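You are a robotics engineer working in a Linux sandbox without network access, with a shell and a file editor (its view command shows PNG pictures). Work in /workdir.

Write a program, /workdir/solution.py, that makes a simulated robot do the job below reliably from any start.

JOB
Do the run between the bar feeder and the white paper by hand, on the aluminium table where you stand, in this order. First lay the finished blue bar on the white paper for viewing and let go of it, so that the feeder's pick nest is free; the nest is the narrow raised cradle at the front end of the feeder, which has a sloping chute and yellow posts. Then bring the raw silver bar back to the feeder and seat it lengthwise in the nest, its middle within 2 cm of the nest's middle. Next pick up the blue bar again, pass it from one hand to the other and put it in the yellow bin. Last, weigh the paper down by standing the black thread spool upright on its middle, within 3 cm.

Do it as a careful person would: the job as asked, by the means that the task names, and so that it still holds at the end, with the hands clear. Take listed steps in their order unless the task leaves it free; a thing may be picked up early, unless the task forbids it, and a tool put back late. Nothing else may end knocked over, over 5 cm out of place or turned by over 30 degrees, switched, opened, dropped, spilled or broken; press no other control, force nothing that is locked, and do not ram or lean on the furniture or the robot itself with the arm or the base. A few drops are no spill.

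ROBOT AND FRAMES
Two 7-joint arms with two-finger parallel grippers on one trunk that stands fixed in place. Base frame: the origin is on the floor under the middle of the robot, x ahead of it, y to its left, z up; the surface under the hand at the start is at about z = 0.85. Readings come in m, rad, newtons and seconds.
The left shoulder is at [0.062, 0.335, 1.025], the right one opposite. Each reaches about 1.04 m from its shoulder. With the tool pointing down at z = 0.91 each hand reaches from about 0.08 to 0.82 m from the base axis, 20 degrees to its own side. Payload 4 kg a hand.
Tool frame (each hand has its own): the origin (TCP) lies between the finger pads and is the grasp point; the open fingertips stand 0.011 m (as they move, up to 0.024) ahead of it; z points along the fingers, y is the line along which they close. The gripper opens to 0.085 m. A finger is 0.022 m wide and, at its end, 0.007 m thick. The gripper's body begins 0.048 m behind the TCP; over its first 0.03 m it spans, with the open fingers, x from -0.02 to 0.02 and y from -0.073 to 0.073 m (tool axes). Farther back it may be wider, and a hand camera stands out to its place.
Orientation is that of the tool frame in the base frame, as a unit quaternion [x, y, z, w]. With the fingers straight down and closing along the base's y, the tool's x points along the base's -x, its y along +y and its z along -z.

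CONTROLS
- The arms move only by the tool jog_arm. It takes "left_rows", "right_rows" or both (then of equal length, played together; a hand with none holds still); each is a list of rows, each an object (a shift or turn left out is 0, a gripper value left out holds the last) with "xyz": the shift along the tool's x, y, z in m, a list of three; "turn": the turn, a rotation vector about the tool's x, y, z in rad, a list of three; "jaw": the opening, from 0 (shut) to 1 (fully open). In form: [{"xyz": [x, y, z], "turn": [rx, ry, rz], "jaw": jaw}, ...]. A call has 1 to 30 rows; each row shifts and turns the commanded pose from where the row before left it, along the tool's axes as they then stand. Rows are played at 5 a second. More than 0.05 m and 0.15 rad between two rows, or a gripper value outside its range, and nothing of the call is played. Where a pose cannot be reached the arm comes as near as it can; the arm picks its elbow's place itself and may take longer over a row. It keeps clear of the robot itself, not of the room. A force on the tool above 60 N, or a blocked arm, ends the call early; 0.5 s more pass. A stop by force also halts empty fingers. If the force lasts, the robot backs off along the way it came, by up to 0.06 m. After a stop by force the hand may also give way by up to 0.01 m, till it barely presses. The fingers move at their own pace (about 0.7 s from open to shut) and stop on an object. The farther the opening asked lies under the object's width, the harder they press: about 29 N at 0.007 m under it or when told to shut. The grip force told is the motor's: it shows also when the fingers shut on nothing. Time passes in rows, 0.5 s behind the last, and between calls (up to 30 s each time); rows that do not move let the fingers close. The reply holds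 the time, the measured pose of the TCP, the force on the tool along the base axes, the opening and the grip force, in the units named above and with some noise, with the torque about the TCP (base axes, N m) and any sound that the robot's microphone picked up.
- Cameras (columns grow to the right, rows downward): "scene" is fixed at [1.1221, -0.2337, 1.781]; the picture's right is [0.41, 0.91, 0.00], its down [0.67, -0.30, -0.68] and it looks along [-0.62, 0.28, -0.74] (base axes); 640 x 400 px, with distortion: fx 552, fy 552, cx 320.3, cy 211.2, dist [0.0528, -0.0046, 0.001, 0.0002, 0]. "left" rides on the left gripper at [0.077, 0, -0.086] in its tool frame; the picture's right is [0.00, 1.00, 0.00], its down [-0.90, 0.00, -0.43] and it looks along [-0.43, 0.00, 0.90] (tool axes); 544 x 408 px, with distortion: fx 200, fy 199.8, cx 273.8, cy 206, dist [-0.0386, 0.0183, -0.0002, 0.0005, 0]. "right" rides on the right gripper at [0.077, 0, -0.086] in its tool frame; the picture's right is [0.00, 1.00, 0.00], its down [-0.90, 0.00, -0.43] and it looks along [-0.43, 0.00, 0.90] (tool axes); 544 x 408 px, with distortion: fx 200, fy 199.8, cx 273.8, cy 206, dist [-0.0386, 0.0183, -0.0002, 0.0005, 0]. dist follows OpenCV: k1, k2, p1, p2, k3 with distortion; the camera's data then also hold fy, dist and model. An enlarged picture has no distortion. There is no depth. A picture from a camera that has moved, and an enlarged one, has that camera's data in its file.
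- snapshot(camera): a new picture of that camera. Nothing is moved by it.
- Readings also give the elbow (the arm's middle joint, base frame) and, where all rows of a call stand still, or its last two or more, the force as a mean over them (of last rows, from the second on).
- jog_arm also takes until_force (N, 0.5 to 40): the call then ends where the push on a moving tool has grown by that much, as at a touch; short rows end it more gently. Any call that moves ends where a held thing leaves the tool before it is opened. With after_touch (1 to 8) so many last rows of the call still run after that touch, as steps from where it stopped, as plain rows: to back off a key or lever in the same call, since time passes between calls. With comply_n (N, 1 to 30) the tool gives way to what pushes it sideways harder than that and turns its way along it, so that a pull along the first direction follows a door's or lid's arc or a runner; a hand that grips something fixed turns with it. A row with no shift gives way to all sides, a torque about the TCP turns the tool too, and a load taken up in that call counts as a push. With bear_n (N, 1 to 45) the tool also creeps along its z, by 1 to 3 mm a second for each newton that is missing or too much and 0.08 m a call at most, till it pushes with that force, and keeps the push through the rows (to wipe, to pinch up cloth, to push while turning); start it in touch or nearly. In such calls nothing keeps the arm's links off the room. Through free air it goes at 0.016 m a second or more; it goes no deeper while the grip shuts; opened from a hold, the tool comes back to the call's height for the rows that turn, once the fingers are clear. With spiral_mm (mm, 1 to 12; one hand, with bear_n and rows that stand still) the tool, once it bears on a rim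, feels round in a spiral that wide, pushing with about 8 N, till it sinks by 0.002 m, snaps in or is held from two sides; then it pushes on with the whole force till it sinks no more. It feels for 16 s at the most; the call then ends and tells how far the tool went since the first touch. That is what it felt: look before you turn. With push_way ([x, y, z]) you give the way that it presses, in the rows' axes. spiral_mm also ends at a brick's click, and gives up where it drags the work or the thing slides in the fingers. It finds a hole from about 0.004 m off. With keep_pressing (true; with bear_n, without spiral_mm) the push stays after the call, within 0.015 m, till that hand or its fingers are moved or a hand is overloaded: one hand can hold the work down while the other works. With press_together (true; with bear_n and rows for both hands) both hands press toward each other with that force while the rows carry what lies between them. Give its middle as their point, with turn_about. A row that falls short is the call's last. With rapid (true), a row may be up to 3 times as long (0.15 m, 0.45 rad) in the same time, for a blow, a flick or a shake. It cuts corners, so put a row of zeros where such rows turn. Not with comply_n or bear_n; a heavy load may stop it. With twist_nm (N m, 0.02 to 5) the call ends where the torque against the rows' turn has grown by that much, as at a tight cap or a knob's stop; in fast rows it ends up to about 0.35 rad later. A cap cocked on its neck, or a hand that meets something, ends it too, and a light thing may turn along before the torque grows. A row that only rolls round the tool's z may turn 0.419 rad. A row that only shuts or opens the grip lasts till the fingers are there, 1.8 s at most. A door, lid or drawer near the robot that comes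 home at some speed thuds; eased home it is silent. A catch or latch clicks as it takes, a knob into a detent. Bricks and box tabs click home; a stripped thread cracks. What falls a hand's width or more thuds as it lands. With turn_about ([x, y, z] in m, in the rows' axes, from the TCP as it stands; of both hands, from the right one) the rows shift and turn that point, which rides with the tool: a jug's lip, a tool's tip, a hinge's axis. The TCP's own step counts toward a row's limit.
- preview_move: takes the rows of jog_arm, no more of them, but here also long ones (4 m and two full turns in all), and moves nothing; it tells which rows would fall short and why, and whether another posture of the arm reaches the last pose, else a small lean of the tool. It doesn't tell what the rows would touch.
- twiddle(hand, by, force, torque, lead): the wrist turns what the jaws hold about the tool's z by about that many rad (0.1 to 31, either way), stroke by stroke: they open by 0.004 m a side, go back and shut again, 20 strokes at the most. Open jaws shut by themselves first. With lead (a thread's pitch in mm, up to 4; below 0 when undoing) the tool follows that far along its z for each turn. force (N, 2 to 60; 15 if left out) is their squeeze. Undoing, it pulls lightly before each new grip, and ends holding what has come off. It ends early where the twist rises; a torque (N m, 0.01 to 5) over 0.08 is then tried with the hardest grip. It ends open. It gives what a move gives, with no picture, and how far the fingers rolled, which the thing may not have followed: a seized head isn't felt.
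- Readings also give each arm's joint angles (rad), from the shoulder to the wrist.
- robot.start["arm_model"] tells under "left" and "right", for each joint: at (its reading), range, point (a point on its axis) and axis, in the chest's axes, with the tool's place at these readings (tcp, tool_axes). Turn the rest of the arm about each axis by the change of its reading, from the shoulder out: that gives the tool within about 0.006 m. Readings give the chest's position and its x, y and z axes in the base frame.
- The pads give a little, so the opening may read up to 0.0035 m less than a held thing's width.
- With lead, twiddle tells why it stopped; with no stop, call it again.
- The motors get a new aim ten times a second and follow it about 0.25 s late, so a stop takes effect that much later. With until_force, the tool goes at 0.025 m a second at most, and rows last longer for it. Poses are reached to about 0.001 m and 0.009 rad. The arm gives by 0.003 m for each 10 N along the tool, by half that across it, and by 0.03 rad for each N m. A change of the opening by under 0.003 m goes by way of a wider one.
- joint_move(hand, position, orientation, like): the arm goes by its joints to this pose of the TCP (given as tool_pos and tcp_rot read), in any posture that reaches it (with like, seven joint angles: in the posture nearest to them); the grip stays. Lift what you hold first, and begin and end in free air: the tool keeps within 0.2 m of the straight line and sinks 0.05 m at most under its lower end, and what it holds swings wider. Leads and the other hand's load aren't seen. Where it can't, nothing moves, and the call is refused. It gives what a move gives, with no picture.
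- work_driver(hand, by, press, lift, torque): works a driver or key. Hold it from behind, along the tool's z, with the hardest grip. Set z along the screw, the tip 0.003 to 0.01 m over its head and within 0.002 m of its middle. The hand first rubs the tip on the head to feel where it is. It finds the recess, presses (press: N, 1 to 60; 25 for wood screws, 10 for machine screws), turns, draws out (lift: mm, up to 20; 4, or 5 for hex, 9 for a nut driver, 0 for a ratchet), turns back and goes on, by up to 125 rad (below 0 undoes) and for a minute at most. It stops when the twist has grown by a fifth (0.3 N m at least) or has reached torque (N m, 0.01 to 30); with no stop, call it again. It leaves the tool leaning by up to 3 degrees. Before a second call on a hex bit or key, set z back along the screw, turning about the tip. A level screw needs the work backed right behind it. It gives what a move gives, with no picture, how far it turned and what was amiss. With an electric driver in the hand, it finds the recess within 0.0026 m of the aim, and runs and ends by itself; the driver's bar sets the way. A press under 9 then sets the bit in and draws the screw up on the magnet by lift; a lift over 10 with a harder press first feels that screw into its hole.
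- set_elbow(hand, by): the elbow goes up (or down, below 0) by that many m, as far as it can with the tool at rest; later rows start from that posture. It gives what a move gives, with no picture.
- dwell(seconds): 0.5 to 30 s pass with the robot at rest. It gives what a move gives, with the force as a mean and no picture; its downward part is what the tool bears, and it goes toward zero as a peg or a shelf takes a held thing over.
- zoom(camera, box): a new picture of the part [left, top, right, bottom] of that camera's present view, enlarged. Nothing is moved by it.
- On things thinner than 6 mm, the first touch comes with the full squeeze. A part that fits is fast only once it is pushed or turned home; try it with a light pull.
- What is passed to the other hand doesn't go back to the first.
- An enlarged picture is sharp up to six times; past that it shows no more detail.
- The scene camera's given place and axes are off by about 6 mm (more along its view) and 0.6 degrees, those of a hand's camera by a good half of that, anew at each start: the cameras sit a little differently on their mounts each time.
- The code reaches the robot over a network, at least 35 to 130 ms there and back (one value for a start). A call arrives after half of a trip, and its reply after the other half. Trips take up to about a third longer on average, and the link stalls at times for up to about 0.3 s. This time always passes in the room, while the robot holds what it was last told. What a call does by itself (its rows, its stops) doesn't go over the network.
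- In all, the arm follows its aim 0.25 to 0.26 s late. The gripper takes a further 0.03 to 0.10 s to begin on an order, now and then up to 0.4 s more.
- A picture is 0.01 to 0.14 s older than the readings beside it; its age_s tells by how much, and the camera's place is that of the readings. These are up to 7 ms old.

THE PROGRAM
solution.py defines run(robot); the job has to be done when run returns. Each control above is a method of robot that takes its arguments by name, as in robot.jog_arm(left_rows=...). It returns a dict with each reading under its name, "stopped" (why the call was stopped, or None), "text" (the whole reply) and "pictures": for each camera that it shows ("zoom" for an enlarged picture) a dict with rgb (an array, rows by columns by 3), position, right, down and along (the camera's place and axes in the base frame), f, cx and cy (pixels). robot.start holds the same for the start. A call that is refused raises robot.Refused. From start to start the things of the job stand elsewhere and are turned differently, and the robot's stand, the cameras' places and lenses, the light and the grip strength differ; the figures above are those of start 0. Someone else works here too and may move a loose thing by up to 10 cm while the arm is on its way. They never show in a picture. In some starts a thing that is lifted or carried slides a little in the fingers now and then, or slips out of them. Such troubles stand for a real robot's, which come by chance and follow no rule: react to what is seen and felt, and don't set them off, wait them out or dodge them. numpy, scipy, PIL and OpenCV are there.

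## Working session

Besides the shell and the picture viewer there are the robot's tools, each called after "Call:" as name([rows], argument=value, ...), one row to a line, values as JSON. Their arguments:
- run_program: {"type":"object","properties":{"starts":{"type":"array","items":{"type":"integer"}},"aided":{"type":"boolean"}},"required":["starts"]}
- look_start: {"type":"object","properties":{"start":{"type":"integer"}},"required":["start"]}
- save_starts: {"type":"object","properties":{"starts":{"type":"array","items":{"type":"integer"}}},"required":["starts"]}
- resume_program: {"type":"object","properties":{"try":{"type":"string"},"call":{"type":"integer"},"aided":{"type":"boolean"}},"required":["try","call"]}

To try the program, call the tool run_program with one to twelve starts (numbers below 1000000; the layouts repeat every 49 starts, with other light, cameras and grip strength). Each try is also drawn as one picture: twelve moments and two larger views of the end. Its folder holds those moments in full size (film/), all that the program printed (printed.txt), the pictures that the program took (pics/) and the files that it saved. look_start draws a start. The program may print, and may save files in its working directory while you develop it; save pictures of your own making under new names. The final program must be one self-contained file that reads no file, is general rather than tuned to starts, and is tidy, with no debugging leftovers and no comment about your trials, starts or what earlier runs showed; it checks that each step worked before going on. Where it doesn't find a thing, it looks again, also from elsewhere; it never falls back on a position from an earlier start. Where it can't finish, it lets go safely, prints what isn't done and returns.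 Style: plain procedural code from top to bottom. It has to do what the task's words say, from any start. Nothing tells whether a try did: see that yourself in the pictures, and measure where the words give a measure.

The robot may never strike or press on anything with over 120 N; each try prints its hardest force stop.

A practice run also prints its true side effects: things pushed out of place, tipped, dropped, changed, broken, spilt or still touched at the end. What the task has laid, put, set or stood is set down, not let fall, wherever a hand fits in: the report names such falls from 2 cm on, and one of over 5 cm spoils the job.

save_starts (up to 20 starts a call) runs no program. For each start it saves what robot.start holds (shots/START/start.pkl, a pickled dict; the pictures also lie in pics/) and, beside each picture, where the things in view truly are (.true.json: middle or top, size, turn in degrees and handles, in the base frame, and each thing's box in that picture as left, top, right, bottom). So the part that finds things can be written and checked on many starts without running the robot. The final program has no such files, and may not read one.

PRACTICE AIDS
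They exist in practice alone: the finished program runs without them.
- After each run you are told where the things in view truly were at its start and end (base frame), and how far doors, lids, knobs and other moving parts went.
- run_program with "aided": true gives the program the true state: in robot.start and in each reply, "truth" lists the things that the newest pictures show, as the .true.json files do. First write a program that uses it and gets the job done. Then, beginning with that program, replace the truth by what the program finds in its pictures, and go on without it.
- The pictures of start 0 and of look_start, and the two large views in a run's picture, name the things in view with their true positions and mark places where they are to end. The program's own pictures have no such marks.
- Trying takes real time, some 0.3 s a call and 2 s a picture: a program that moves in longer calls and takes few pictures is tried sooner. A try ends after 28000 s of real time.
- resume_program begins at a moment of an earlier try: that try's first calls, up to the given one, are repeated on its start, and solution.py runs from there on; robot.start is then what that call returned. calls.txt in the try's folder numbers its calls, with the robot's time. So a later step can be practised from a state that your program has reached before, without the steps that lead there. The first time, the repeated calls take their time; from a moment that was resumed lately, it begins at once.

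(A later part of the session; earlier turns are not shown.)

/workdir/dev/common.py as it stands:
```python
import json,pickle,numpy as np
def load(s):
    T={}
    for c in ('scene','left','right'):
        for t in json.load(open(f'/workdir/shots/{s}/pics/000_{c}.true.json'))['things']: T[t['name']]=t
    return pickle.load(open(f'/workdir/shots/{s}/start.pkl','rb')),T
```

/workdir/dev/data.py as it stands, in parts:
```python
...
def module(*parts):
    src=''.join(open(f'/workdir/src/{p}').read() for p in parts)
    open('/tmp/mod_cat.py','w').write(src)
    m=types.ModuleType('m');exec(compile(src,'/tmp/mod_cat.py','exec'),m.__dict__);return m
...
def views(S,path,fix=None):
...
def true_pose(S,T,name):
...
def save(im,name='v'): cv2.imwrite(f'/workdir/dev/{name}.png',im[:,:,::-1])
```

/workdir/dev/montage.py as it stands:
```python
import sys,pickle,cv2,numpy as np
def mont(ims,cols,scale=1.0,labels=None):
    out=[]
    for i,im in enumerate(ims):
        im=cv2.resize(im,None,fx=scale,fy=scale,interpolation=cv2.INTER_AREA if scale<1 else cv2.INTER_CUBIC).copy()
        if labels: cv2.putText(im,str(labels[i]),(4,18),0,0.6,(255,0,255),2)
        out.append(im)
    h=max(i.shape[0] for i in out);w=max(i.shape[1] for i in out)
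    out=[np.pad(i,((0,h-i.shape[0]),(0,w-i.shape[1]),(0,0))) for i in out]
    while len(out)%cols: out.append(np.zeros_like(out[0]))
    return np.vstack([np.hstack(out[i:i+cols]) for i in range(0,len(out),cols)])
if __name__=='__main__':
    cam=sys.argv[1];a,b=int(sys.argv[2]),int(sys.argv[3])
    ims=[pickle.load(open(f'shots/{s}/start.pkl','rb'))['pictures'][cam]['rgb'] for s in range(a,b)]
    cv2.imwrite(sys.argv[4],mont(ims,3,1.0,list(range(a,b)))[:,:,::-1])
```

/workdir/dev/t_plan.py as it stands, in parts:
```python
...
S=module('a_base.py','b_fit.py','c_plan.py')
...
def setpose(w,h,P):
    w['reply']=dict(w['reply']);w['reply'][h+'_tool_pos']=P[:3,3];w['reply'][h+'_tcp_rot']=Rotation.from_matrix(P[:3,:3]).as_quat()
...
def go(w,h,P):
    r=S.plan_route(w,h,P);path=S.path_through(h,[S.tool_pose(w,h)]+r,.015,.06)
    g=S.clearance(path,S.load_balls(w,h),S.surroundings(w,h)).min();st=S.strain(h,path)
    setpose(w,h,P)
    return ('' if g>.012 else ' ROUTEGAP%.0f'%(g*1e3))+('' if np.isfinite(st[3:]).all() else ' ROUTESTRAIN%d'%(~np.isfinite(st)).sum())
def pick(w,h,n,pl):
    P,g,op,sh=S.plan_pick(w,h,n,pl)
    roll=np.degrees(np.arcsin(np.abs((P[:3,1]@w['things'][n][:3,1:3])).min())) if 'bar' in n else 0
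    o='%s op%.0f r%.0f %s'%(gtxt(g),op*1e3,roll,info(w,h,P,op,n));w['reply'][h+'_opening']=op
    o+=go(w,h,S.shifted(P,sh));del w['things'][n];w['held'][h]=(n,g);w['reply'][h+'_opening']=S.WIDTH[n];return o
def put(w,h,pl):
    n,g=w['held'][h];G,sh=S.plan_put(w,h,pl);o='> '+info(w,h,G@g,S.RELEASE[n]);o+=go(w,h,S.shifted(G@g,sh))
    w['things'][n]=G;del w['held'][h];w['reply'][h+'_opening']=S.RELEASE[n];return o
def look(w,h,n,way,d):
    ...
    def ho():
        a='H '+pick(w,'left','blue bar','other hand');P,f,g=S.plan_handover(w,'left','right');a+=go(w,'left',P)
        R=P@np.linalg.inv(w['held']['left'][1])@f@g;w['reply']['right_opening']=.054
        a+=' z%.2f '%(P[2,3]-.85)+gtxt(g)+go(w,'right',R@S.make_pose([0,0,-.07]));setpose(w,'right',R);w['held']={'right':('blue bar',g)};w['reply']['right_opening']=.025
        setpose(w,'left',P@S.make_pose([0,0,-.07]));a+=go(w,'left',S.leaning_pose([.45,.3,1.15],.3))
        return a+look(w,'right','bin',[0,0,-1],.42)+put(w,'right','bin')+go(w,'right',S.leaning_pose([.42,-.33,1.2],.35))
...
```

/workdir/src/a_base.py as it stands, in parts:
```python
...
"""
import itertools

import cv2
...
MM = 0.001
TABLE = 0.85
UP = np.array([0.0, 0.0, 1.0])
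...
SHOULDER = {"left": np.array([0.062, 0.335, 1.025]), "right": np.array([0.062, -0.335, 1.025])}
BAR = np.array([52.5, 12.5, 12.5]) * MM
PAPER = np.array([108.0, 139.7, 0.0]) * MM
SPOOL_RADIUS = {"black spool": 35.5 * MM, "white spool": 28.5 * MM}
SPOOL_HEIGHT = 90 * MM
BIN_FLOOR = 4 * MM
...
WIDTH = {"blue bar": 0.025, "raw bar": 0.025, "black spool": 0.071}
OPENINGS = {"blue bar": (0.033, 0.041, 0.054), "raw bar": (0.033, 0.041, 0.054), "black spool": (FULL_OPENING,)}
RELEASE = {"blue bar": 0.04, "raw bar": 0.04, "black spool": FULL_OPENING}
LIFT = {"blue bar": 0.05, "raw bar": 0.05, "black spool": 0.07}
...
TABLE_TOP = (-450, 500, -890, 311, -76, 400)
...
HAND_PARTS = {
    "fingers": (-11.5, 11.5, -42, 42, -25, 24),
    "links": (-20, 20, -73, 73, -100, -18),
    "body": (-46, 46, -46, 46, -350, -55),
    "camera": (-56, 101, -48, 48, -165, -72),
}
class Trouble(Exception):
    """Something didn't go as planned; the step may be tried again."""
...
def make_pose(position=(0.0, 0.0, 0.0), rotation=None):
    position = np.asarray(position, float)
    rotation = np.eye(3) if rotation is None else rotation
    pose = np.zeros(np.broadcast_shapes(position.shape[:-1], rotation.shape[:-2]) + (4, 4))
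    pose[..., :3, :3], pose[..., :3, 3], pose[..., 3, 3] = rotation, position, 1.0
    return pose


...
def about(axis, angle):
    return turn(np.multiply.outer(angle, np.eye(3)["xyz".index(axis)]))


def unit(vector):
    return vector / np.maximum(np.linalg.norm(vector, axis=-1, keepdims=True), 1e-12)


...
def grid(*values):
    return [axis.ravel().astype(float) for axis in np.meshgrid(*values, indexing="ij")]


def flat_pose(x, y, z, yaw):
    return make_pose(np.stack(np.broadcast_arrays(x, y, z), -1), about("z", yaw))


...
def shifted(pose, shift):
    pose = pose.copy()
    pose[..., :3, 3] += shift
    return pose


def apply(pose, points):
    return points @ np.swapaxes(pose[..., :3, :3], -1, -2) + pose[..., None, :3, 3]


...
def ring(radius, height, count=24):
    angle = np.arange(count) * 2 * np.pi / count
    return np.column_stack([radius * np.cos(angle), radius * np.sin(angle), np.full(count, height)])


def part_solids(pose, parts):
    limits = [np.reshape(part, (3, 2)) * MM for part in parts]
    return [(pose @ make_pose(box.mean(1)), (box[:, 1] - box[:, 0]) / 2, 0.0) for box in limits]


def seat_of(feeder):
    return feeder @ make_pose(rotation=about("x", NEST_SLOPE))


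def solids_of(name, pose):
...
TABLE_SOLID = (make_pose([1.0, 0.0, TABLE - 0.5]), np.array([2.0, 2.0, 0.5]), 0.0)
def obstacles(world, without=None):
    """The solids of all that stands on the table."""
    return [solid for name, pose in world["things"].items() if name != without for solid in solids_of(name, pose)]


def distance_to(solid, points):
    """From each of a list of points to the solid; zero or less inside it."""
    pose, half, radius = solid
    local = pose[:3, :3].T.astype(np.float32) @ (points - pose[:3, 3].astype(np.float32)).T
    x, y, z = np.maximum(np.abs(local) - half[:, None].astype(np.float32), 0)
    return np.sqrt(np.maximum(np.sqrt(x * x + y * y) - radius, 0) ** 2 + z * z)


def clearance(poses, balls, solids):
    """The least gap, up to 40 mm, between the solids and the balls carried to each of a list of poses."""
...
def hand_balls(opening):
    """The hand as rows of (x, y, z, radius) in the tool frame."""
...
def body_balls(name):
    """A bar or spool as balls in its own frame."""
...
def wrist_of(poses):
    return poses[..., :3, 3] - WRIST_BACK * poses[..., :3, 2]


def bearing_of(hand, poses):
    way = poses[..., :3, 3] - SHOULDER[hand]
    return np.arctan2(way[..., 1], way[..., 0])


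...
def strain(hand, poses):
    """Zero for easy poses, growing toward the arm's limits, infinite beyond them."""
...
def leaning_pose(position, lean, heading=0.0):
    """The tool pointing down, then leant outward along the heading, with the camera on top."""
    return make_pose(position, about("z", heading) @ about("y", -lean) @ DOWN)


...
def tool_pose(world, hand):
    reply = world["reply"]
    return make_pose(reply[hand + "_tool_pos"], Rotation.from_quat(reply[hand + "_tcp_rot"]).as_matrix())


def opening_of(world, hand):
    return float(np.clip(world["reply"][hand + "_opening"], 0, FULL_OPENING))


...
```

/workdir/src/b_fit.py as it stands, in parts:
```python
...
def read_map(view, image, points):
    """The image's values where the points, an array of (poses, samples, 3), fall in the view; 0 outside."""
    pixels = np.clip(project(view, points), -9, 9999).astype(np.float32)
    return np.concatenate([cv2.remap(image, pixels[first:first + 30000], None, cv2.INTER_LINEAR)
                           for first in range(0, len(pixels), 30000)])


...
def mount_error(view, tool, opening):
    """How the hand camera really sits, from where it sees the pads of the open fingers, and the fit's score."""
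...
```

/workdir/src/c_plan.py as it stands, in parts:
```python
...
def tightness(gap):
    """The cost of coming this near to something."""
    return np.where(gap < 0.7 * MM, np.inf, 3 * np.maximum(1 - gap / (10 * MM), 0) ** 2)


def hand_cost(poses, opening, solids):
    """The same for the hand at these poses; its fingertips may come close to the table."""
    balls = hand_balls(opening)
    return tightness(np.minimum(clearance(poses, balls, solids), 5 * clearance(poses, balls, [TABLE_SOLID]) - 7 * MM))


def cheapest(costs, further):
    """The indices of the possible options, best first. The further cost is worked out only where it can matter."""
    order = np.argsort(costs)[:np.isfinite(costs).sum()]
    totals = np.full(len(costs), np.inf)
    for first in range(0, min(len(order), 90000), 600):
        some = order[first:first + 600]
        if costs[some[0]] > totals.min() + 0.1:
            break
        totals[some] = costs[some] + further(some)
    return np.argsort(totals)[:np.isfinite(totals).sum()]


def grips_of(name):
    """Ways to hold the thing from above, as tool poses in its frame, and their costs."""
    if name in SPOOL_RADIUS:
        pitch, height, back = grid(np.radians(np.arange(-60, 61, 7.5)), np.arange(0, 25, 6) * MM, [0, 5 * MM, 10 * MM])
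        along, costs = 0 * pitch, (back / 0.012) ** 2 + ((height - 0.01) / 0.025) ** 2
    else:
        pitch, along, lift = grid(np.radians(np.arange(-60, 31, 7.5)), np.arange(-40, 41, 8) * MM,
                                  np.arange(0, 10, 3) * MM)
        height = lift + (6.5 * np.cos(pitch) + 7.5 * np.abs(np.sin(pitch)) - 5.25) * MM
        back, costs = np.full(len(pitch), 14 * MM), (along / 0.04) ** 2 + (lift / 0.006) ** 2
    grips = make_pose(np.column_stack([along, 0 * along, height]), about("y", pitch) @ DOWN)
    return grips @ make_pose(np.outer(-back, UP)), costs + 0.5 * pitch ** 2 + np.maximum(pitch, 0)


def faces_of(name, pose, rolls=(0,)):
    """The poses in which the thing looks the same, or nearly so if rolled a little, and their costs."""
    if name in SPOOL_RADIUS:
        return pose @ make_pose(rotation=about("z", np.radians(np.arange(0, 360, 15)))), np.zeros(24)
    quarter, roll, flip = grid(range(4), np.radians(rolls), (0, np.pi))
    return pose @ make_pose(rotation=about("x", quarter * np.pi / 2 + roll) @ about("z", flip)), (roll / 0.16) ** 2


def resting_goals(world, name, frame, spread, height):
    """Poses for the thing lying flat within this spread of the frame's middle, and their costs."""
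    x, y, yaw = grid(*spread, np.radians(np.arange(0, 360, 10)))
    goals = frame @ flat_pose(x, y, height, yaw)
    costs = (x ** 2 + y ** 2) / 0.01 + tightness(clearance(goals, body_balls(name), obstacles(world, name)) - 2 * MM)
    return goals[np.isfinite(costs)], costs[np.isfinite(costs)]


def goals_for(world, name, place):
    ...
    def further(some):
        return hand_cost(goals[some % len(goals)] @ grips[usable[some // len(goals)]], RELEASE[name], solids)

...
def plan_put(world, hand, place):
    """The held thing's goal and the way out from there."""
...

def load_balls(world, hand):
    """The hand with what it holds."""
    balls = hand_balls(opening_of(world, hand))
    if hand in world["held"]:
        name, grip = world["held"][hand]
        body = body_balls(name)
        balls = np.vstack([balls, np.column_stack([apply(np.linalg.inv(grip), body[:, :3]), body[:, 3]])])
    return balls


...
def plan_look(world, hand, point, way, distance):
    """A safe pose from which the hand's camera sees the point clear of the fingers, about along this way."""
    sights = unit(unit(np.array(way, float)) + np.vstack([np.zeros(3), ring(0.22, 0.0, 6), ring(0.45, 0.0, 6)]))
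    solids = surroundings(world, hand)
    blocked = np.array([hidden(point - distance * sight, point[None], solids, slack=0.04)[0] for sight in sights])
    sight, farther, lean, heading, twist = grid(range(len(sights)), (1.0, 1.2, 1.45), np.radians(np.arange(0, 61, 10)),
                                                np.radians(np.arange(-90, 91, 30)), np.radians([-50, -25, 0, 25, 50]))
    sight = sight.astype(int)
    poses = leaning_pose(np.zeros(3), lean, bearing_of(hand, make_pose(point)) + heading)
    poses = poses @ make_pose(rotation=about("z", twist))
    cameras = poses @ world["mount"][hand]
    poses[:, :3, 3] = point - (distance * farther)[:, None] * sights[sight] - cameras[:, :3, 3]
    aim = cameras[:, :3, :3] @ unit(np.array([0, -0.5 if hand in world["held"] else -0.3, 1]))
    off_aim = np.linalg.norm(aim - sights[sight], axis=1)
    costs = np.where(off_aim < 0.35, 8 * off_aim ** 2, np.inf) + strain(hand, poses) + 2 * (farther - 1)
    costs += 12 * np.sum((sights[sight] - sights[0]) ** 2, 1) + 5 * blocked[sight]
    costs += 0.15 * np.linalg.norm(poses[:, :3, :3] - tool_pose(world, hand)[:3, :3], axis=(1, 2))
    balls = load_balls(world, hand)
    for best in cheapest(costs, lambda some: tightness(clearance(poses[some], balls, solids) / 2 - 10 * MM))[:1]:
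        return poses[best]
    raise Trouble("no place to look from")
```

```bash
cd /workdir/dev; sed -i 's|(roll / 0.16) \*\* 2|(roll / 0.12) ** 2|' ../src/c_plan.py; export OMP_NUM_THREADS=1 OPENBLAS_NUM_THREADS=1; python3 t_plan.py 'range(0,20)' > o1.txt 2>&1 & (sleep 1; python3 t_plan.py 'range(20,40)' > o2.txt 2>&1); wait; cat o1.txt o2.txt | sed 's/ st0.0//g; s/ r0//g; s/ gap40//g'
```

```text
0 B p-15 a0 h3 op54 gap37> | R p-15 a-8 h6 op54> gap7 | TROUBLE no pose for the handover | S p-15 a4 h-2 op85> t21
1 B p-53 a-8 h5 op54> | R p-45 a0 h8 op54 gap31> gap5 ROUTEGAP11 | H p-38 a-40 h4 op54 st0.1 z0.11 p-15 a0 h3> gap8 | S p-45 a10 h8 op85> t17
2 B p-30 a0 h4 op54> | R p-15 a-8 h6 op54> gap7 ROUTEGAP10 | H p-7 a-32 h2 op54 z0.11 p-0 a24 h1> gap8 | S p-15 a4 h-2 op85 gap36> t14
3 B p-38 a-40 h4 op41 gap8> ROUTEGAP11 | R p-60 a-32 h10 op33 gap4> gap1 | TROUBLE no safe way to the bin with this grip | S p-45 a10 h8 op85> t17
4 B p-38 a32 h4 op41 gap8 st0.4> | R p-15 a-8 h6 op54> gap7 ROUTEGAP11 | H p-15 a-32 h3 op54 z0.11 p-15 a0 h3> gap8 | S p-15 a4 h-2 op85 gap15> t16
5 B p-53 a0 h5 op54 gap16> | R p-45 a0 h8 op54 gap34> gap5 ROUTEGAP11 | H p-38 a-40 h4 op54 st0.1 z0.11 p-22 a16 h4> gap9 | S p-45 a10 h8 op85> t13
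6 TROUBLE no safe grip on the blue bar | TROUBLE no clear way for the arm | H p-30 a-40 h10 op54 gap9 st1.0 ROUTEGAP6 z0.11 p-15 a0 h3> gap8 | S p-15 a4 h-2 op85> t16
7 B p-7 a0 h2 op54> | R p-15 a-8 h6 op54 gap32> gap7 | H p-7 a-32 h2 op54 z0.11 p-0 a24 h1> gap8 | S p-15 a4 h-2 op85> t16
8 B p-53 a-32 h5 op33 gap5> | R p-15 a-8 h6 op54> gap7 | H p-7 a-32 h2 op54 z0.11 p-0 a24 h1> gap8 | S p-15 a4 h-2 op85> t15
9 B p-15 a0 h3 op54 gap32> ROUTEGAP9 | R p-15 a-8 h6 op54> gap7 ROUTEGAP9 | TROUBLE no pose for the handover | S p-15 a4 h-2 op85 gap24> t15
10 B p-53 a0 h14 op33 r16 gap1> gap27 | R p-45 a0 h8 op54> gap5 ROUTEGAP11 | H p-38 a-40 h4 op54 gap34 z0.11 p-15 a0 h3> gap8 | S p-45 a10 h8 op85> gap17 t13
11 B p-45 a8 h5 op54 gap11 st0.5> | R p-15 a-8 h6 op54 gap11> gap7 ROUTEGAP12 | H p-15 a-32 h3 op54 z0.11 p-15 a0 h3> gap8 | S p-15 a4 h-2 op85> t15
12 TROUBLE no safe grip on the blue bar | R p-15 a-16 h3 op54 gap37> gap1 ROUTEGAP5 | H p-22 a-40 h4 op54 gap13 st0.9 ROUTEGAP6 ROUTEGAP-5 z0.11 p-15 a0 h3> gap8 | S p-30 a7 h-0 op85 gap7> t15
13 B p-53 a16 h5 op54 gap12 st0.5> ROUTEGAP11 | R p-15 a-8 h6 op54> gap7 ROUTEGAP10 | H p-15 a-32 h3 op54 z0.11 p-15 a0 h3> gap8 | S p-15 a4 h-2 op85 gap17> t14
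14 B p-7 a0 h2 op54 gap16> | R p-15 a-8 h6 op54> gap7 | TROUBLE no pose for the handover | S p-15 a4 h-2 op85 gap8> t14
15 B p-0 a0 h1 op54> | R p-0 a-8 h4 op54> gap7 | H p-0 a-32 h1 op54 z0.11 p-0 a24 h1> gap8 | S p-0 a0 h-2 op85> t16
16 B p30 a24 h4 op54 gap10> st0.1 | R p-15 a-8 h6 op54 gap30> gap7 | H p-30 a-40 h4 op54 z0.11 p-15 a0 h3> gap8 | S p-15 a4 h-2 op85> t13
17 B p-30 a0 h4 op54 gap11> | R p-22 a0 h10 op41 gap7> gap4 st0.2 ROUTEGAP9 | H p-15 a-32 h3 op54 st0.1 z0.11 p-15 a0 h3> gap8 | S p-22 a5 h-1 op85 gap15> t14
18 B p-22 a0 h4 op54 gap11> | R p-15 a-8 h6 op54> gap7 | H p-7 a-32 h2 op54 z0.11 p-0 a24 h1> gap8 | S p-15 a4 h-2 op85 gap30> t14
19 B p-22 a24 h7 op41 gap6 st0.2> | R p-15 a-8 h6 op54> gap7 | TROUBLE no pose for the handover | S p-15 a4 h-2 op85> t12
20 B p-30 a0 h4 op54> | R p-15 a-8 h6 op54> gap7 ROUTEGAP11 | TROUBLE no pose for the handover | S p-15 a4 h-2 op85> t21
21 B p-22 a0 h4 op54 gap8> | R p-22 a-8 h7 op54> gap6 | H p-15 a-32 h3 op54 z0.11 p-15 a0 h3> gap8 | S p-22 a5 h-1 op85 gap32> t18
22 B p-30 a-16 h4 op54 gap11> | R p-15 a-8 h6 op54 gap25> gap7 | H p-7 a-32 h2 op54 z0.11 p-0 a24 h1> gap8 | S p-15 a4 h-2 op85> t15
23 B p-22 a24 h4 op41 gap7> | R p-15 a-8 h6 op54> gap7 ROUTEGAP10 | H p-15 a-32 h3 op54 z0.11 p-15 a0 h3> gap8 | S p-15 a4 h-2 op85> t15
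24 B p-30 a0 h4 op54 gap35> | R p-38 a-8 h7 op54> gap7 | H p-22 a-32 h4 op54 z0.11 p-15 a0 h3> gap8 | S p-30 a7 h-0 op85 gap22> t11
25 B p-22 a0 h4 op54 gap26> | R p-15 a-8 h6 op54 gap20> gap7 | H p-7 a-32 h2 op54 z0.11 p-0 a24 h1> gap8 | S p-15 a4 h-2 op85> t17
26 B p-22 a40 h13 op33 r8 gap2 st0.1> | R p-15 a-8 h6 op54> gap7 ROUTEGAP11 | TROUBLE no pose for the handover | S p-15 a4 h-2 op85> t12
27 B p-7 a0 h5 op54 r8 st0.7> | R p-15 a-8 h6 op54 gap8> gap7 ROUTEGAP12 | H p-7 a-32 h2 op54 z0.11 p-0 a24 h1> gap8 | S p-15 a4 h-2 op85 gap22> t16
28 B p-22 a16 h4 op41 gap7> | R p-15 a-8 h6 op54> gap7 | H p-7 a-32 h2 op54 z0.11 p-0 a24 h1> gap8 | S p-15 a4 h-2 op85> t14
29 B p-22 a0 h4 op54 gap11> ROUTEGAP10 | R p-22 a-8 h7 op54 gap32> gap6 | H p-15 a-32 h3 op54 z0.11 p-15 a0 h3> gap8 | S p-22 a5 h-1 op85> t15
30 B p-22 a0 h4 op54 gap11> ROUTEGAP10 | R p-22 a-8 h7 op54 gap17> gap6 | H p-15 a-32 h3 op54 z0.11 p-15 a0 h3> gap8 | S p-22 a5 h-1 op85> t14
31 B p-22 a0 h4 op54 gap24> | R p-22 a-8 h7 op54 gap16> gap6 | H p-15 a-32 h3 op54 z0.11 p-15 a0 h3> gap8 | S p-22 a5 h-1 op85> t16
32 TROUBLE no safe grip on the blue bar | R p-15 a-8 h6 op54> gap7 ROUTEGAP3 | H p22 a-40 h4 op54 r8 gap7 st0.2 z0.11 p-15 a0 h3> gap8 | S p-15 a4 h-2 op85> t15
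33 B p-22 a0 h4 op54 gap35> | R p-22 a-8 h7 op41 gap6 st0.7> gap6 | TROUBLE no pose for the handover | S p-7 a2 h-2 op85 gap25> t13
34 B p-30 a0 h4 op54 gap11> ROUTEGAP10 | R p-30 a-8 h7 op54 gap37> gap7 | H p-22 a-32 h4 op54 z0.11 p-15 a0 h3> gap8 | S p-30 a7 h-0 op85> t14
35 B p-38 a16 h13 op33 r8 gap1> | R p-30 a-8 h7 op54> gap7 | H p-22 a-32 h4 op54 z0.11 p-15 a0 h3> gap8 | S p-22 a5 h-1 op85> t14
36 B p-0 a8 h1 op33 gap4> | R p-0 a-8 h4 op54> gap7 | TROUBLE no pose for the handover | S p-0 a0 h-2 op85> t14
37 B p-45 a0 h5 op54 gap30 st0.1> | R p-30 a-8 h7 op54> gap7 | H p-30 a-40 h4 op54 z0.11 p-15 a0 h3> gap8 | S p-30 a7 h-0 op85> t14
38 B p-15 a0 h3 op54 gap11> ROUTEGAP10 | R p-15 a-8 h6 op54 gap37> gap7 | H p-7 a-32 h2 op54 z0.11 p-0 a24 h1> gap8 | S p-15 a4 h-2 op85> t14
39 B p-30 a0 h4 op54 gap23> | R p-30 a-8 h7 op54 gap16> gap7 | H p-15 a-32 h3 op54 st0.1 z0.11 p-15 a0 h3> gap8 | S p-22 a5 h-1 op85> t14
```

```bash
cd /workdir; python3 - <<'E'
p='src/c_plan.py';s=open(p).read()
a=s.index('def cheapest');b=s.index('def grips_of')
s=s[:a]+'''def cheapest(costs, further):
    """Yields (total, index) for the possible options, best first; the further cost is worked out only as needed."""
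    order, waiting = np.argsort(costs)[:min(np.isfinite(costs).sum(), 120000)], []
    for first in range(0, len(order), 600):
        some = order[first:first + 600]
        while waiting and waiting[0][0] <= costs[some[0]]:
            yield heapq.heappop(waiting)
        for option in zip(costs[some] + further(some), some):
            if np.isfinite(option[0]):
                heapq.heappush(waiting, option)
    yield from sorted(waiting)


'''+s[b:]
a=s.index('def resting_goals');b=s.index('def load_balls')
s=s[:a]+'''def goals_for(world, hand, name, place):
    """Poses in which the thing may be left at this place, and their costs."""
    things, solids = world["things"], obstacles(world, name)
    height = SPOOL_HEIGHT / 2 if name in SPOOL_RADIUS else BAR[2]
    if place == "nest":
        along, flip = grid(np.array([3, 7, 11]) * MM, (0, np.pi))
        return seat_of(things["feeder"]) @ flat_pose(along, 1.6 * MM, 0.0, flip), (along / 0.012) ** 2
    if place == "clear spot":
        x, y, yaw = grid(np.arange(0.35, 0.8, 0.04), np.arange(-0.5, 0.5, 0.04), np.radians(np.arange(0, 360, 30)))
        goals = flat_pose(x, y, TABLE + height, bearing_of(hand, flat_pose(x, y, 0.0, 0 * x)) + yaw)
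        points = goals[:, :3, 3].astype(np.float32)
        room = np.min([distance_to(solid, points) for solid in solids + [(things["paper"], PAPER, 0.0)]], 0)
        costs = np.maximum(0.16 - room, 0) * 20 + np.abs(np.sin(yaw)) + 3 * np.linalg.norm(
            points - tool_pose(world, hand)[:3, 3], axis=1)
        usable = (room > 0.07) & over_table(world, points, 0.08)
        return goals[usable], costs[usable]
    if place == "bin":
        spread, height = (np.arange(-60, 61, 15) * MM, np.arange(-36, 37, 6) * MM), height + BIN_FLOOR
    else:
        spread = ([0], [0]) if name in SPOOL_RADIUS else ([-0.03, 0, 0.03], [-0.05, 0, 0.05])
    x, y, yaw = grid(*spread, np.radians(np.arange(0, 360, 10)))
    goals = things[place] @ flat_pose(x, y, height, yaw)
    costs = (x ** 2 + y ** 2) / 0.01 + tightness(clearance(goals, body_balls(name), solids) - 2 * MM)
    return goals[np.isfinite(costs)], costs[np.isfinite(costs)]


def placings(world, hand, name, place, grips, grip_costs):
    """Yields (cost, the grip's index, goal) wherever the hand can let go with one of these grips, best first."""
    goals, goal_costs = goals_for(world, hand, name, place)
    usable, solids = np.flatnonzero(np.isfinite(grip_costs)), obstacles(world, name)
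    if len(usable) and len(goals):
        costs = np.ravel([grip_costs[index] + goal_costs + strain(hand, goals @ grips[index]) for index in usable])
        for cost, index in cheapest(costs, lambda some: hand_cost(
                goals[some % len(goals)] @ grips[usable[some // len(goals)]], RELEASE[name], solids)):
            yield cost, usable[index // len(goals)], goals[index % len(goals)]


def ways_out(world, hand, name, thing, grip, opening, length):
    """The best straight shifts from this grip into the open, for the empty hand and with the load; or None."""
    solids, pose = obstacles(world, name), thing @ grip
    ways = unit(np.vstack([thing[:3, 2], UP, -pose[:3, 2], ring(1.0, 2.5, 8), ring(1.0, 1.0, 12), ring(1.0, 0.4, 12)]))
    steps = make_pose(ways[:, None] * np.linspace(0, length, 14)[:, None]).reshape(-1, 4, 4)
    body = clearance(steps @ thing, body_balls(name), solids + [TABLE_SOLID])
    empty = hand_cost(steps @ pose, opening, solids + solids_of(name, thing))
    loaded = hand_cost(steps @ pose, WIDTH[name], solids) + tightness(body - min(body[0], 0) + 2 * MM)
    shifts = []
    for cost in (empty, loaded):
        cost = (cost + strain(hand, steps @ pose) / 4).reshape(len(ways), -1).mean(1)
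        cost += 0.3 * np.sign(np.arange(len(ways))) + 0.5 * (1 - ways[:, 2])
        if not np.isfinite(cost.min()):
            return None
        shifts.append(length * ways[np.argmin(cost)])
    return shifts


def workable_placing(world, hand, name, place, grips, grip_costs, accept=lambda index: True):
    """The best placing whose grip is accepted and that has ways in and out, as (cost, index, goal, shifts); or None."""
    chances, length = {}, 0.135 if place == "bin" else LIFT[name]
    for cost, index, goal in placings(world, hand, name, place, grips, grip_costs):
        if index not in chances:
            chances[index] = 12 if accept(index) else 0
        if chances[index]:
            chances[index] -= 1
            shifts = ways_out(world, hand, name, goal, grips[index], RELEASE[name], length)
            if shifts:
                return cost, index, goal, shifts
        if len(chances) > 60:
            break
    return None


def plan_pick(world, hand, name, place):
    """A pick from which the place can be reached, as (cost, tool pose, grip, opening, ways out); or None."""
    grips, grip_costs = grips_of(name)
    if place == "other hand":
        grip_costs = grip_costs + ((np.linalg.inv(grips)[:, 0, 3] - 0.03) / 0.012) ** 2
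    faces, face_costs = faces_of(name, world["things"][name], rolls=(0, -7, 7, -14, 14, -21, 21))
    poses = faces[:, None] @ grips
    reach = face_costs[:, None] + grip_costs + strain(hand, poses)
    costs, usable = np.full((len(OPENINGS[name]),) + reach.shape, np.inf), np.isfinite(reach)
    for index, opening in enumerate(OPENINGS[name]):
        costs[index][usable] = reach[usable] + hand_cost(poses[usable], opening, obstacles(world))
    picks = {}

    def accept(index):
        opening, face = np.unravel_index(np.argmin(costs[..., index]), costs.shape[:2])
        opening, thing = OPENINGS[name][opening], world["things"][name]
        shifts = ways_out(world, hand, name, thing, np.linalg.inv(thing) @ poses[face, index], opening, LIFT[name])
        picks[index] = poses[face, index], grips[index], opening, shifts
        return shifts is not None

    place = "paper" if place == "other hand" else place
    placing = workable_placing(world, hand, name, place, grips, costs.min((0, 1)), accept)
    return placing and (placing[0], *picks[placing[1]])


def plan_handover(world, giver, taker, place):
    """The giver's pose and the bar's face and grip for the taker, such that the place can then be reached; or None."""
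    name, held = world["held"][giver]
    grips, grip_costs = grips_of(name)
    faces, _ = faces_of(name, np.eye(4))
    takes = np.linalg.inv(held) @ faces[:, None] @ grips
    solids = part_solids(np.eye(4), HAND_PARTS.values()) + solids_of(name, np.linalg.inv(held))
    gaps = [clearance(takes.reshape(-1, 4, 4) @ make_pose(-back * UP), hand_balls(OPENINGS[name][-1]), solids)
            for back in (0, 0.025, 0.05)]
    costs = grip_costs + tightness(np.min(gaps, 0) - 2 * MM).reshape(takes.shape[:2])

    side, room = np.sign(SHOULDER[giver][1]), obstacles(world) + [TABLE_SOLID]
    x, y, z, lean, heading, twist = grid((0.45, 0.55, 0.65), (-0.05, 0.05, 0.15), (0.11, 0.16, 0.22),
                                         np.radians([25, 40, 55, 70]), np.radians([0, 30, 60, 90, 120]),
                                         np.radians(np.arange(-135, 136, 22.5)))
    stands = leaning_pose(np.column_stack([x, side * y, TABLE + z]), lean, -side * heading)
    stands = stands @ make_pose(rotation=about("z", twist))
    stand_costs = 4 * z + strain(giver, stands) + tightness(clearance(stands, load_balls(world, giver), room) / 4)
    meetings = {}

    def accept(index):
        poses = (stands[:, None] @ takes[:, index]).reshape(-1, 4, 4)
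        apart = side * (wrist_of(stands)[:, 1].repeat(len(faces)) - wrist_of(poses)[:, 1])
        totals = (stand_costs[:, None] + costs[:, index]).ravel() + np.where(apart > 0.25, 0, np.inf)
        totals += strain(taker, poses) + strain(taker, poses @ make_pose(-0.07 * UP))
        for _, best in cheapest(totals, lambda some: tightness(clearance(poses[some], hand_balls(0.06), room) / 4)):
            meetings[index] = stands[best // len(faces)], faces[best % len(faces)], grips[index]
            return True
        return False

    placing = workable_placing(world, taker, name, place, grips, costs.min(0), accept)
    return placing and meetings[placing[1]]


'''+s[b:]
s=s.replace('''    for best in cheapest(costs, lambda some: tightness(clearance(poses[some], balls, solids) / 2 - 10 * MM))[:1]:''','''    for _, best in cheapest(costs, lambda some: tightness(clearance(poses[some], balls, solids) / 2 - 10 * MM)):''')
open(p,'w').write(s)
p='src/a_base.py';s=open(p).read()
s=s.replace('import itertools\n','import heapq\nimport itertools\n')
s=s.replace('''def distance_to(solid, points):''','''def over_table(world, points, margin):
    pose, half, _ = part_solids(world["things"]["feeder"], [TABLE_TOP])[0]
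    return np.all(np.abs((points - pose[:3, 3]) @ pose[:3, :2]) < half[:2] - margin, -1)


def distance_to(solid, points):''')
open(p,'w').write(s)
p='dev/t_plan.py';s=open(p).read()
s=s.replace('''    P,g,op,sh=S.plan_pick(w,h,n,pl)
''','''    r=S.plan_pick(w,h,n,pl)
    if not r: raise S.Trouble('no pick')
    c,P,g,op,(sh,sh2)=r
''').replace("o='%s op%.0f r%.0f %s'%(","o='c%.1f %s op%.0f r%.0f %s'%(c,").replace("o+=go(w,h,S.shifted(P,sh));del","o+=go(w,h,S.shifted(P,sh));setpose(w,h,S.shifted(P,sh2));del")
s=s.replace("G,sh=S.plan_put(w,h,pl);o='> '+","r=S.workable_placing(w,h,n,pl,g[None],np.zeros(1))\n    if not r: raise S.Trouble('no put')\n    c,_,G,(sh2,sh)=r;o='> '+")
s=s.replace("w['things'][n]=G;del","setpose(w,h,S.shifted(G@g,sh2));w['things'][n]=G;del")
s=s.replace("P,f,g=S.plan_handover(w,'left','right');a+=","r=S.plan_handover(w,'left','right','bin')\n        if not r: raise S.Trouble('no handover')\n        P,f,g=r;a+=")
s=s.replace("g>.012","g>.008")
open(p,'w').write(s)
E
cd dev; export OMP_NUM_THREADS=1 OPENBLAS_NUM_THREADS=1; python3 t_plan.py '(0,3,6,9,10,12,14)' > o1.txt 2>&1 & (sleep 1; python3 t_plan.py '(19,20,26,32,33,35,36)' > o2.txt 2>&1); wait; cat o1.txt o2.txt | sed 's/ st0.0//g; s/ r0//g; s/ gap40//g'
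```

```text
0 B c0.0 p-15 a0 h3 op54 gap37> | R c1.0 p-15 a-8 h6 op54> gap7 | H c0.7 p-15 a-32 h3 op54 z0.11 p-15 a0 h3> gap8 | S c0.3 p-15 a4 h-2 op85> t34
3 B c1.4 p-38 a-40 h4 op41 gap8 ROUTEGAP8> | R c7.3 p-45 a-8 h11 op41 r14 gap3> gap8 | H c1.2 p-38 a-40 h4 op54 z0.16 p-38 a32 h10> gap2 st0.4 | S c0.7 p-45 a10 h8 op85> t43
6 B c2.2 p-38 a-40 h4 op54 gap12 st1.0> | R c1.0 p-15 a-8 h6 op54> gap7 | H c0.7 p-15 a-32 h3 op54 z0.11 p-15 a0 h3> gap8 | S c0.3 p-15 a4 h-2 op85> t30
9 B c0.0 p-15 a0 h3 op54 gap32> | R c1.0 p-15 a-8 h6 op54> gap7 | H c0.7 p-15 a-32 h3 op54 z0.11 p-15 a0 h3> gap8 | S c0.3 p-15 a4 h-2 op85 gap24> t32
10 TROUBLE no pick | R c1.3 p-45 a0 h8 op54> gap5 | TROUBLE no pick | S c0.7 p-45 a10 h8 op85> gap17 t14
12 B c1.8 p-30 a-32 h4 op54 gap10 st1.0> | R c1.0 p-15 a-8 h6 op54 gap38> gap7 | H c0.7 p-7 a-24 h2 op54 z0.16 p-22 a16 h4> gap9 | S c0.4 p-30 a7 h-0 op85 gap7 ROUTEGAP7> t33
14 B c0.0 p-7 a0 h2 op54 gap16> | R c1.0 p-15 a-8 h6 op54> gap7 | H c0.7 p-7 a-24 h2 op54 z0.16 p-22 a16 h4> gap9 | S c0.3 p-15 a4 h-2 op85 gap8> t24
19 B c1.3 p-22 a24 h7 op41 gap6 st0.2> | R c1.0 p-15 a-8 h6 op54> gap7 | TROUBLE no clear way for the arm | S c0.3 p-15 a4 h-2 op85> t30
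20 B c0.1 p-30 a0 h4 op54> | R c1.0 p-15 a-8 h6 op54> gap7 | H c0.7 p-15 a-32 h3 op54 z0.11 p-15 a0 h3> gap8 | S c0.3 p-15 a4 h-2 op85> t32
26 B c6.8 p-15 a0 h6 op33 r14 gap2 st0.2> | R c1.0 p-15 a-8 h6 op54> gap7 | H c0.7 p-15 a-32 h3 op54 z0.11 p-15 a0 h3> gap8 | S c0.3 p-15 a4 h-2 op85> t17
32 B c2.0 p-45 a-32 h5 op54 gap13 st1.1 ROUTEGAP6 ROUTESTRAIN1> ROUTEGAP4 | R c1.0 p-15 a-8 h6 op54> gap7 | H c0.7 p-15 a-32 h3 op54 z0.11 p-15 a0 h3> gap8 | S c0.3 p-15 a4 h-2 op85> t31
33 B c0.1 p-22 a0 h4 op54 gap35> | R c2.3 p-22 a-8 h7 op41 gap6 st0.7> gap6 | H c0.6 p-0 a-24 h1 op54 z0.11 p-0 a24 h1> gap8 | S c0.3 p-7 a2 h-2 op85 gap25> t31
35 B c6.9 p-22 a8 h7 op33 r14 gap1> | R c1.1 p-30 a-8 h7 op54> gap7 | H c0.7 p-15 a-32 h3 op54 z0.11 p-15 a0 h3> gap8 | S c0.4 p-22 a5 h-1 op85> t30
36 B c1.2 p-0 a8 h1 op33 gap4> | R c0.9 p-0 a-8 h4 op54> gap7 | H c0.6 p-0 a-24 h1 op54 z0.11 p-0 a24 h1> gap8 | S c0.3 p-0 a0 h-2 op85> t30
```

```bash
cd /workdir/dev; cat > t_v.py <<'E'
from data import *
S=module('a_base.py','b_fit.py','c_plan.py')
np.set_printoptions(suppress=True,linewidth=200,precision=3)
w,V=views(S,'/workdir/runs/006_start10')
v=[v for v in V if v['tag']=='feeder'][0];w['reply']=v['reply'];e,sc=S.mount_error(v,S.tool_pose(w,'left'),S.opening_of(w,'left'))
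for v in V:
    if v['camera']=='left': v['pose']=v['pose']@e
B=pickle.load(open('blue.pkl','rb'))[10];F=true_pose(S,V[0]['truth'],'feeder');print(np.linalg.inv(F)@B)
ims=[]
for v in [v for v in V if v['tag'] in('blue','feeder')][1:]:
    ims.append(cv2.resize(v['rgb'],None,fx=1.4,fy=1.4))
save(mont(ims,2,1.0))
E
python3 t_v.py
```

```text
[[-0.996 -0.093  0.     0.044]
 [ 0.093 -0.996  0.    -0.053]
 [ 0.     0.     1.    -0.064]
 [ 0.     0.     0.     1.   ]]
```

View /workdir/dev/v.png

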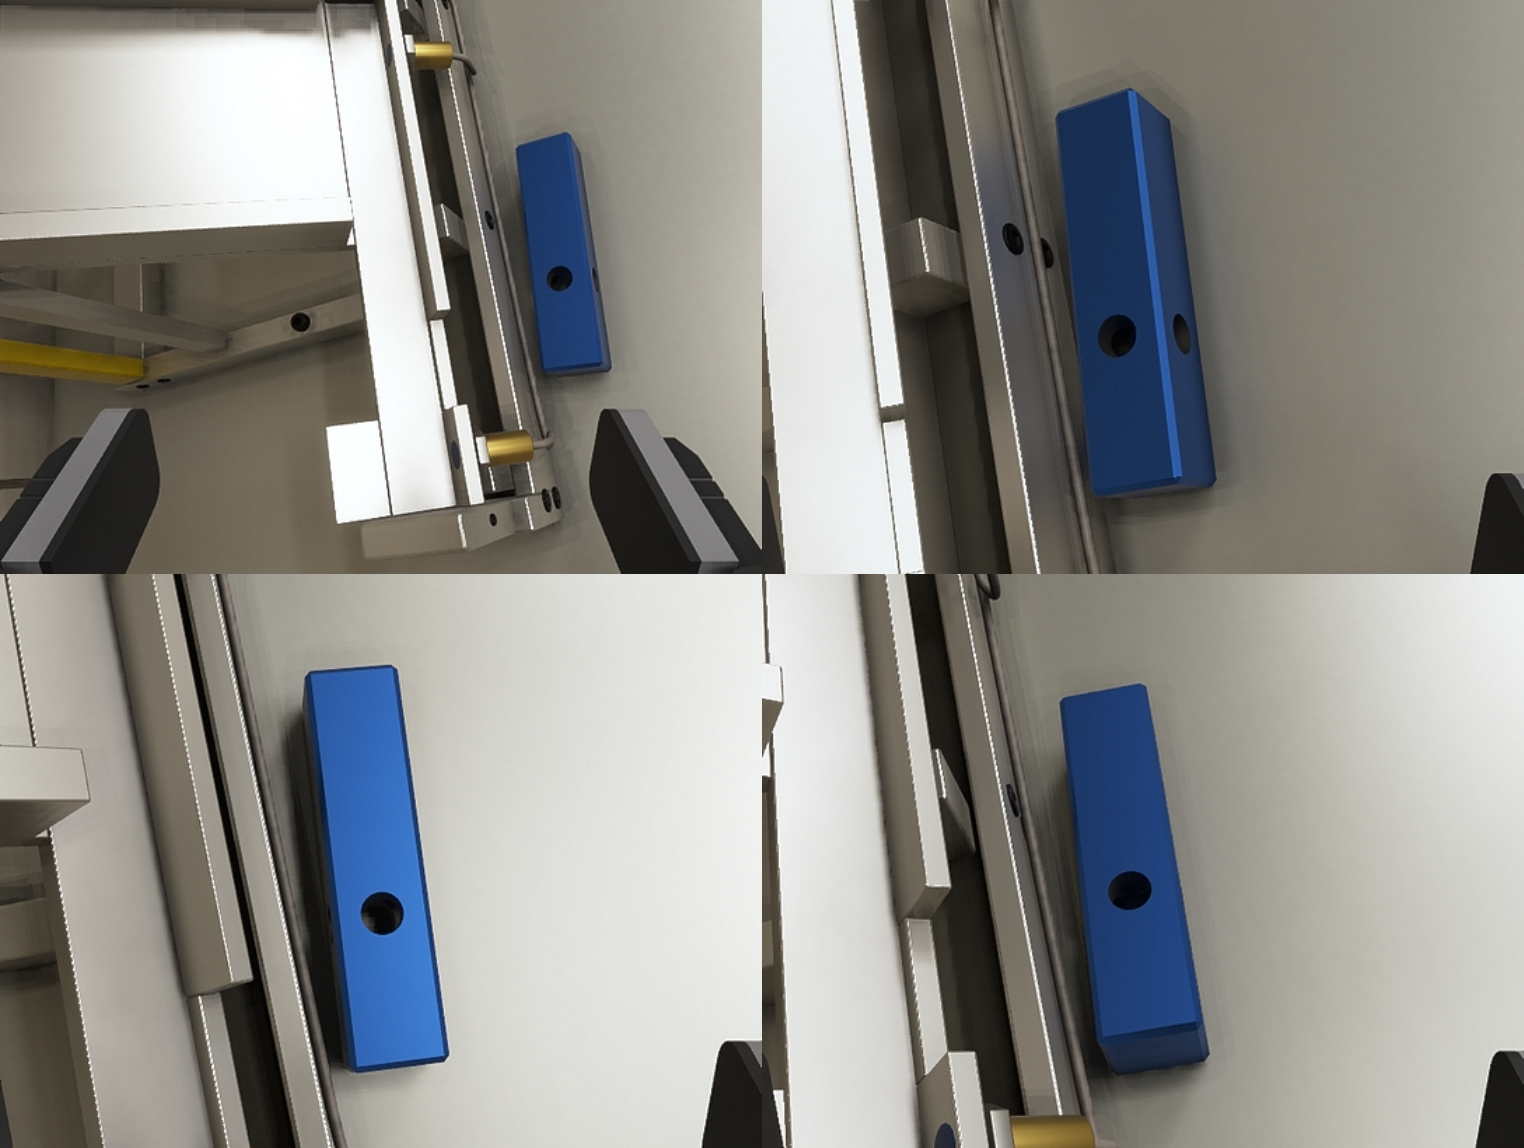

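```bash
cd /workdir/dev; cat > t_opt.py <<'E'
from data import *
import common
S=module('a_base.py','b_fit.py','c_plan.py');MM=S.MM
np.set_printoptions(suppress=True,linewidth=200,precision=1)
BLUE=pickle.load(open('blue.pkl','rb'))
rng=np.random.default_rng(0)
for s in (10,35,26):
    st,T=common.load(s);F=true_pose(S,T,'feeder');B=BLUE.get(s,true_pose(S,T,'blue bar'))
    if B[0,0]<0: B=B@S.make_pose(rotation=S.about('z',np.pi))
    fs=S.solids_of('feeder',F);bs=S.solids_of('blue bar',B)
    for label,mask in (('roll',[1,1,1,1,0,0]),('roll+y',[1,1,1,1,0,1]),('yaw',[1,1,1,0,1,1]),('all',[1,1,1,1,1,1])):
      res=[]
      for op in (.031,.034,.038,.043,.05):
        balls=S.hand_balls(op);cl=S.hand_balls(.025)
        mu=np.array([-35,0,6,0,0,0.]);sd=np.array([20,25,4,15,15,3.])*mask
        for it in range(14):
            X=mu+rng.normal(size=(500,6))*sd;X[:,0]=X[:,0].clip(-65,30);X[:,1]=X[:,1].clip(-42,42)
            R=S.about('z',np.radians(X[:,4]))@S.about('x',np.radians(X[:,3]))@S.about('y',np.radians(X[:,0]))@S.DOWN
            P=B@S.make_pose(np.c_[X[:,1],X[:,5],X[:,2]]*MM,R)@S.make_pose([0,0,-.014])
            g=np.minimum.reduce([S.clearance(P,balls,fs+bs),S.clearance(P,cl,fs),S.clearance(P,balls,[S.TABLE_SOLID])*2-2*MM])
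            tips=S.apply(P,np.array([[x,y,.0205] for y in(-.016,.016) for x in(-.0075,.0075)]))[...,2]-.00375
            depth=(.875-np.maximum(tips[:,:2].min(1),tips[:,2:].min(1)))/MM
            sc=g/MM-np.maximum(10-depth,0)-10*np.minimum(S.strain('left',P),9).clip(.7,9)+7-0.02*np.abs(X[:,3:5]).sum(1)
            i=np.argsort(-sc)[:30];mu=X[i].mean(0);sd=.4*sd+.7*X[i].std(0)
        res.append((sc[i[0]],g[i[0]]/MM,op*1e3,X[i[0]],depth[i[0]]))
      r=max(res,key=lambda r:r[0]);print(s,label,'gap %.1f op %.0f'%r[1:3],'pitch,along,h,roll,yaw,y',r[3],'depth %.0f'%r[4])
E
OMP_NUM_THREADS=1 python3 t_opt.py
```

```text
10 roll gap -0.7 op 31 pitch,along,h,roll,yaw,y [-45.8   3.5  11.   17.2   0.    0. ] depth 10
10 roll+y gap 2.3 op 50 pitch,along,h,roll,yaw,y [-47.7   6.9  10.9  19.    0.  -11.2] depth 10
10 yaw gap 3.3 op 38 pitch,along,h,roll,yaw,y [-47.4 -11.7  15.7   0.    0.4 -48.4] depth 11
10 all gap 2.8 op 50 pitch,along,h,roll,yaw,y [-54.3  30.3  11.   17.7   8.   -9.3] depth 10
35 roll gap 0.8 op 31 pitch,along,h,roll,yaw,y [-19.8  23.8   9.1  12.2   0.    0. ] depth 13
35 roll+y gap 3.4 op 50 pitch,along,h,roll,yaw,y [-29.3  42.   10.4  18.8   0.   -9.7] depth 10
35 yaw gap 10.4 op 50 pitch,along,h,roll,yaw,y [-63.1 -42.   16.4   0.   64.  -18.3] depth 10
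35 all gap 8.5 op 50 pitch,along,h,roll,yaw,y [-65.  -41.2  15.8   0.8  59.9 -15.5] depth 10
26 roll gap 5.3 op 43 pitch,along,h,roll,yaw,y [-19.8  42.    9.9  18.3   0.    0. ] depth 10
26 roll+y gap 7.3 op 50 pitch,along,h,roll,yaw,y [-20.7  42.   10.5  16.8   0.   -5.4] depth 10
26 yaw gap 3.5 op 50 pitch,along,h,roll,yaw,y [-39.3  42.   16.4   0.   29.2  -1.9] depth 10
26 all gap 7.2 op 50 pitch,along,h,roll,yaw,y [-22.3  42.   10.6  16.8   0.4  -5.4] depth 10
```

```bash
cd /workdir/dev; cat > t_v.py <<'E'
from data import *
S=module('a_base.py','b_fit.py','c_plan.py')
ims=[]
for s in (3,18):
    w,V=views(S,f'/workdir/runs/006_start{s}')
    v=[v for v in V if v['tag']=='bin'][0];w['reply']=v['reply'];e,sc=S.mount_error(v,S.tool_pose(w,'right'),S.opening_of(w,'right'));v['pose']=v['pose']@e
    B=true_pose(S,V[0]['truth'],'bin');print(np.linalg.inv(B)@v['pose'][:,3])
    for z in (.125,.004):
        x,y=np.meshgrid(np.arange(-135,135,1/3),np.arange(-90,90,1/3));P=S.apply(B,np.dstack([x*1e-3,y*1e-3,0*x+z]))
        im=S.read_map(v,v['rgb'],P).copy()
        for k in range(-130,131,10): cv2.line(im,(int((k+135)*3),0),(int((k+135)*3),8 if k%50 else 20),(255,0,0));cv2.line(im,(int((k+135)*3),265),(int((k+135)*3),275),(255,0,0))
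        for k in range(-80,81,10): cv2.line(im,(400,int((k+90)*3)),(410 if k%50 else 425,int((k+90)*3)),(255,0,0))
        ims.append(im)
save(mont(ims,2,1.0))
E
python3 t_v.py
```

```text
[-0.00493884  0.06687732  0.44563854  1.        ]
[ 0.00325929 -0.00162667  0.4477572   1.        ]
```

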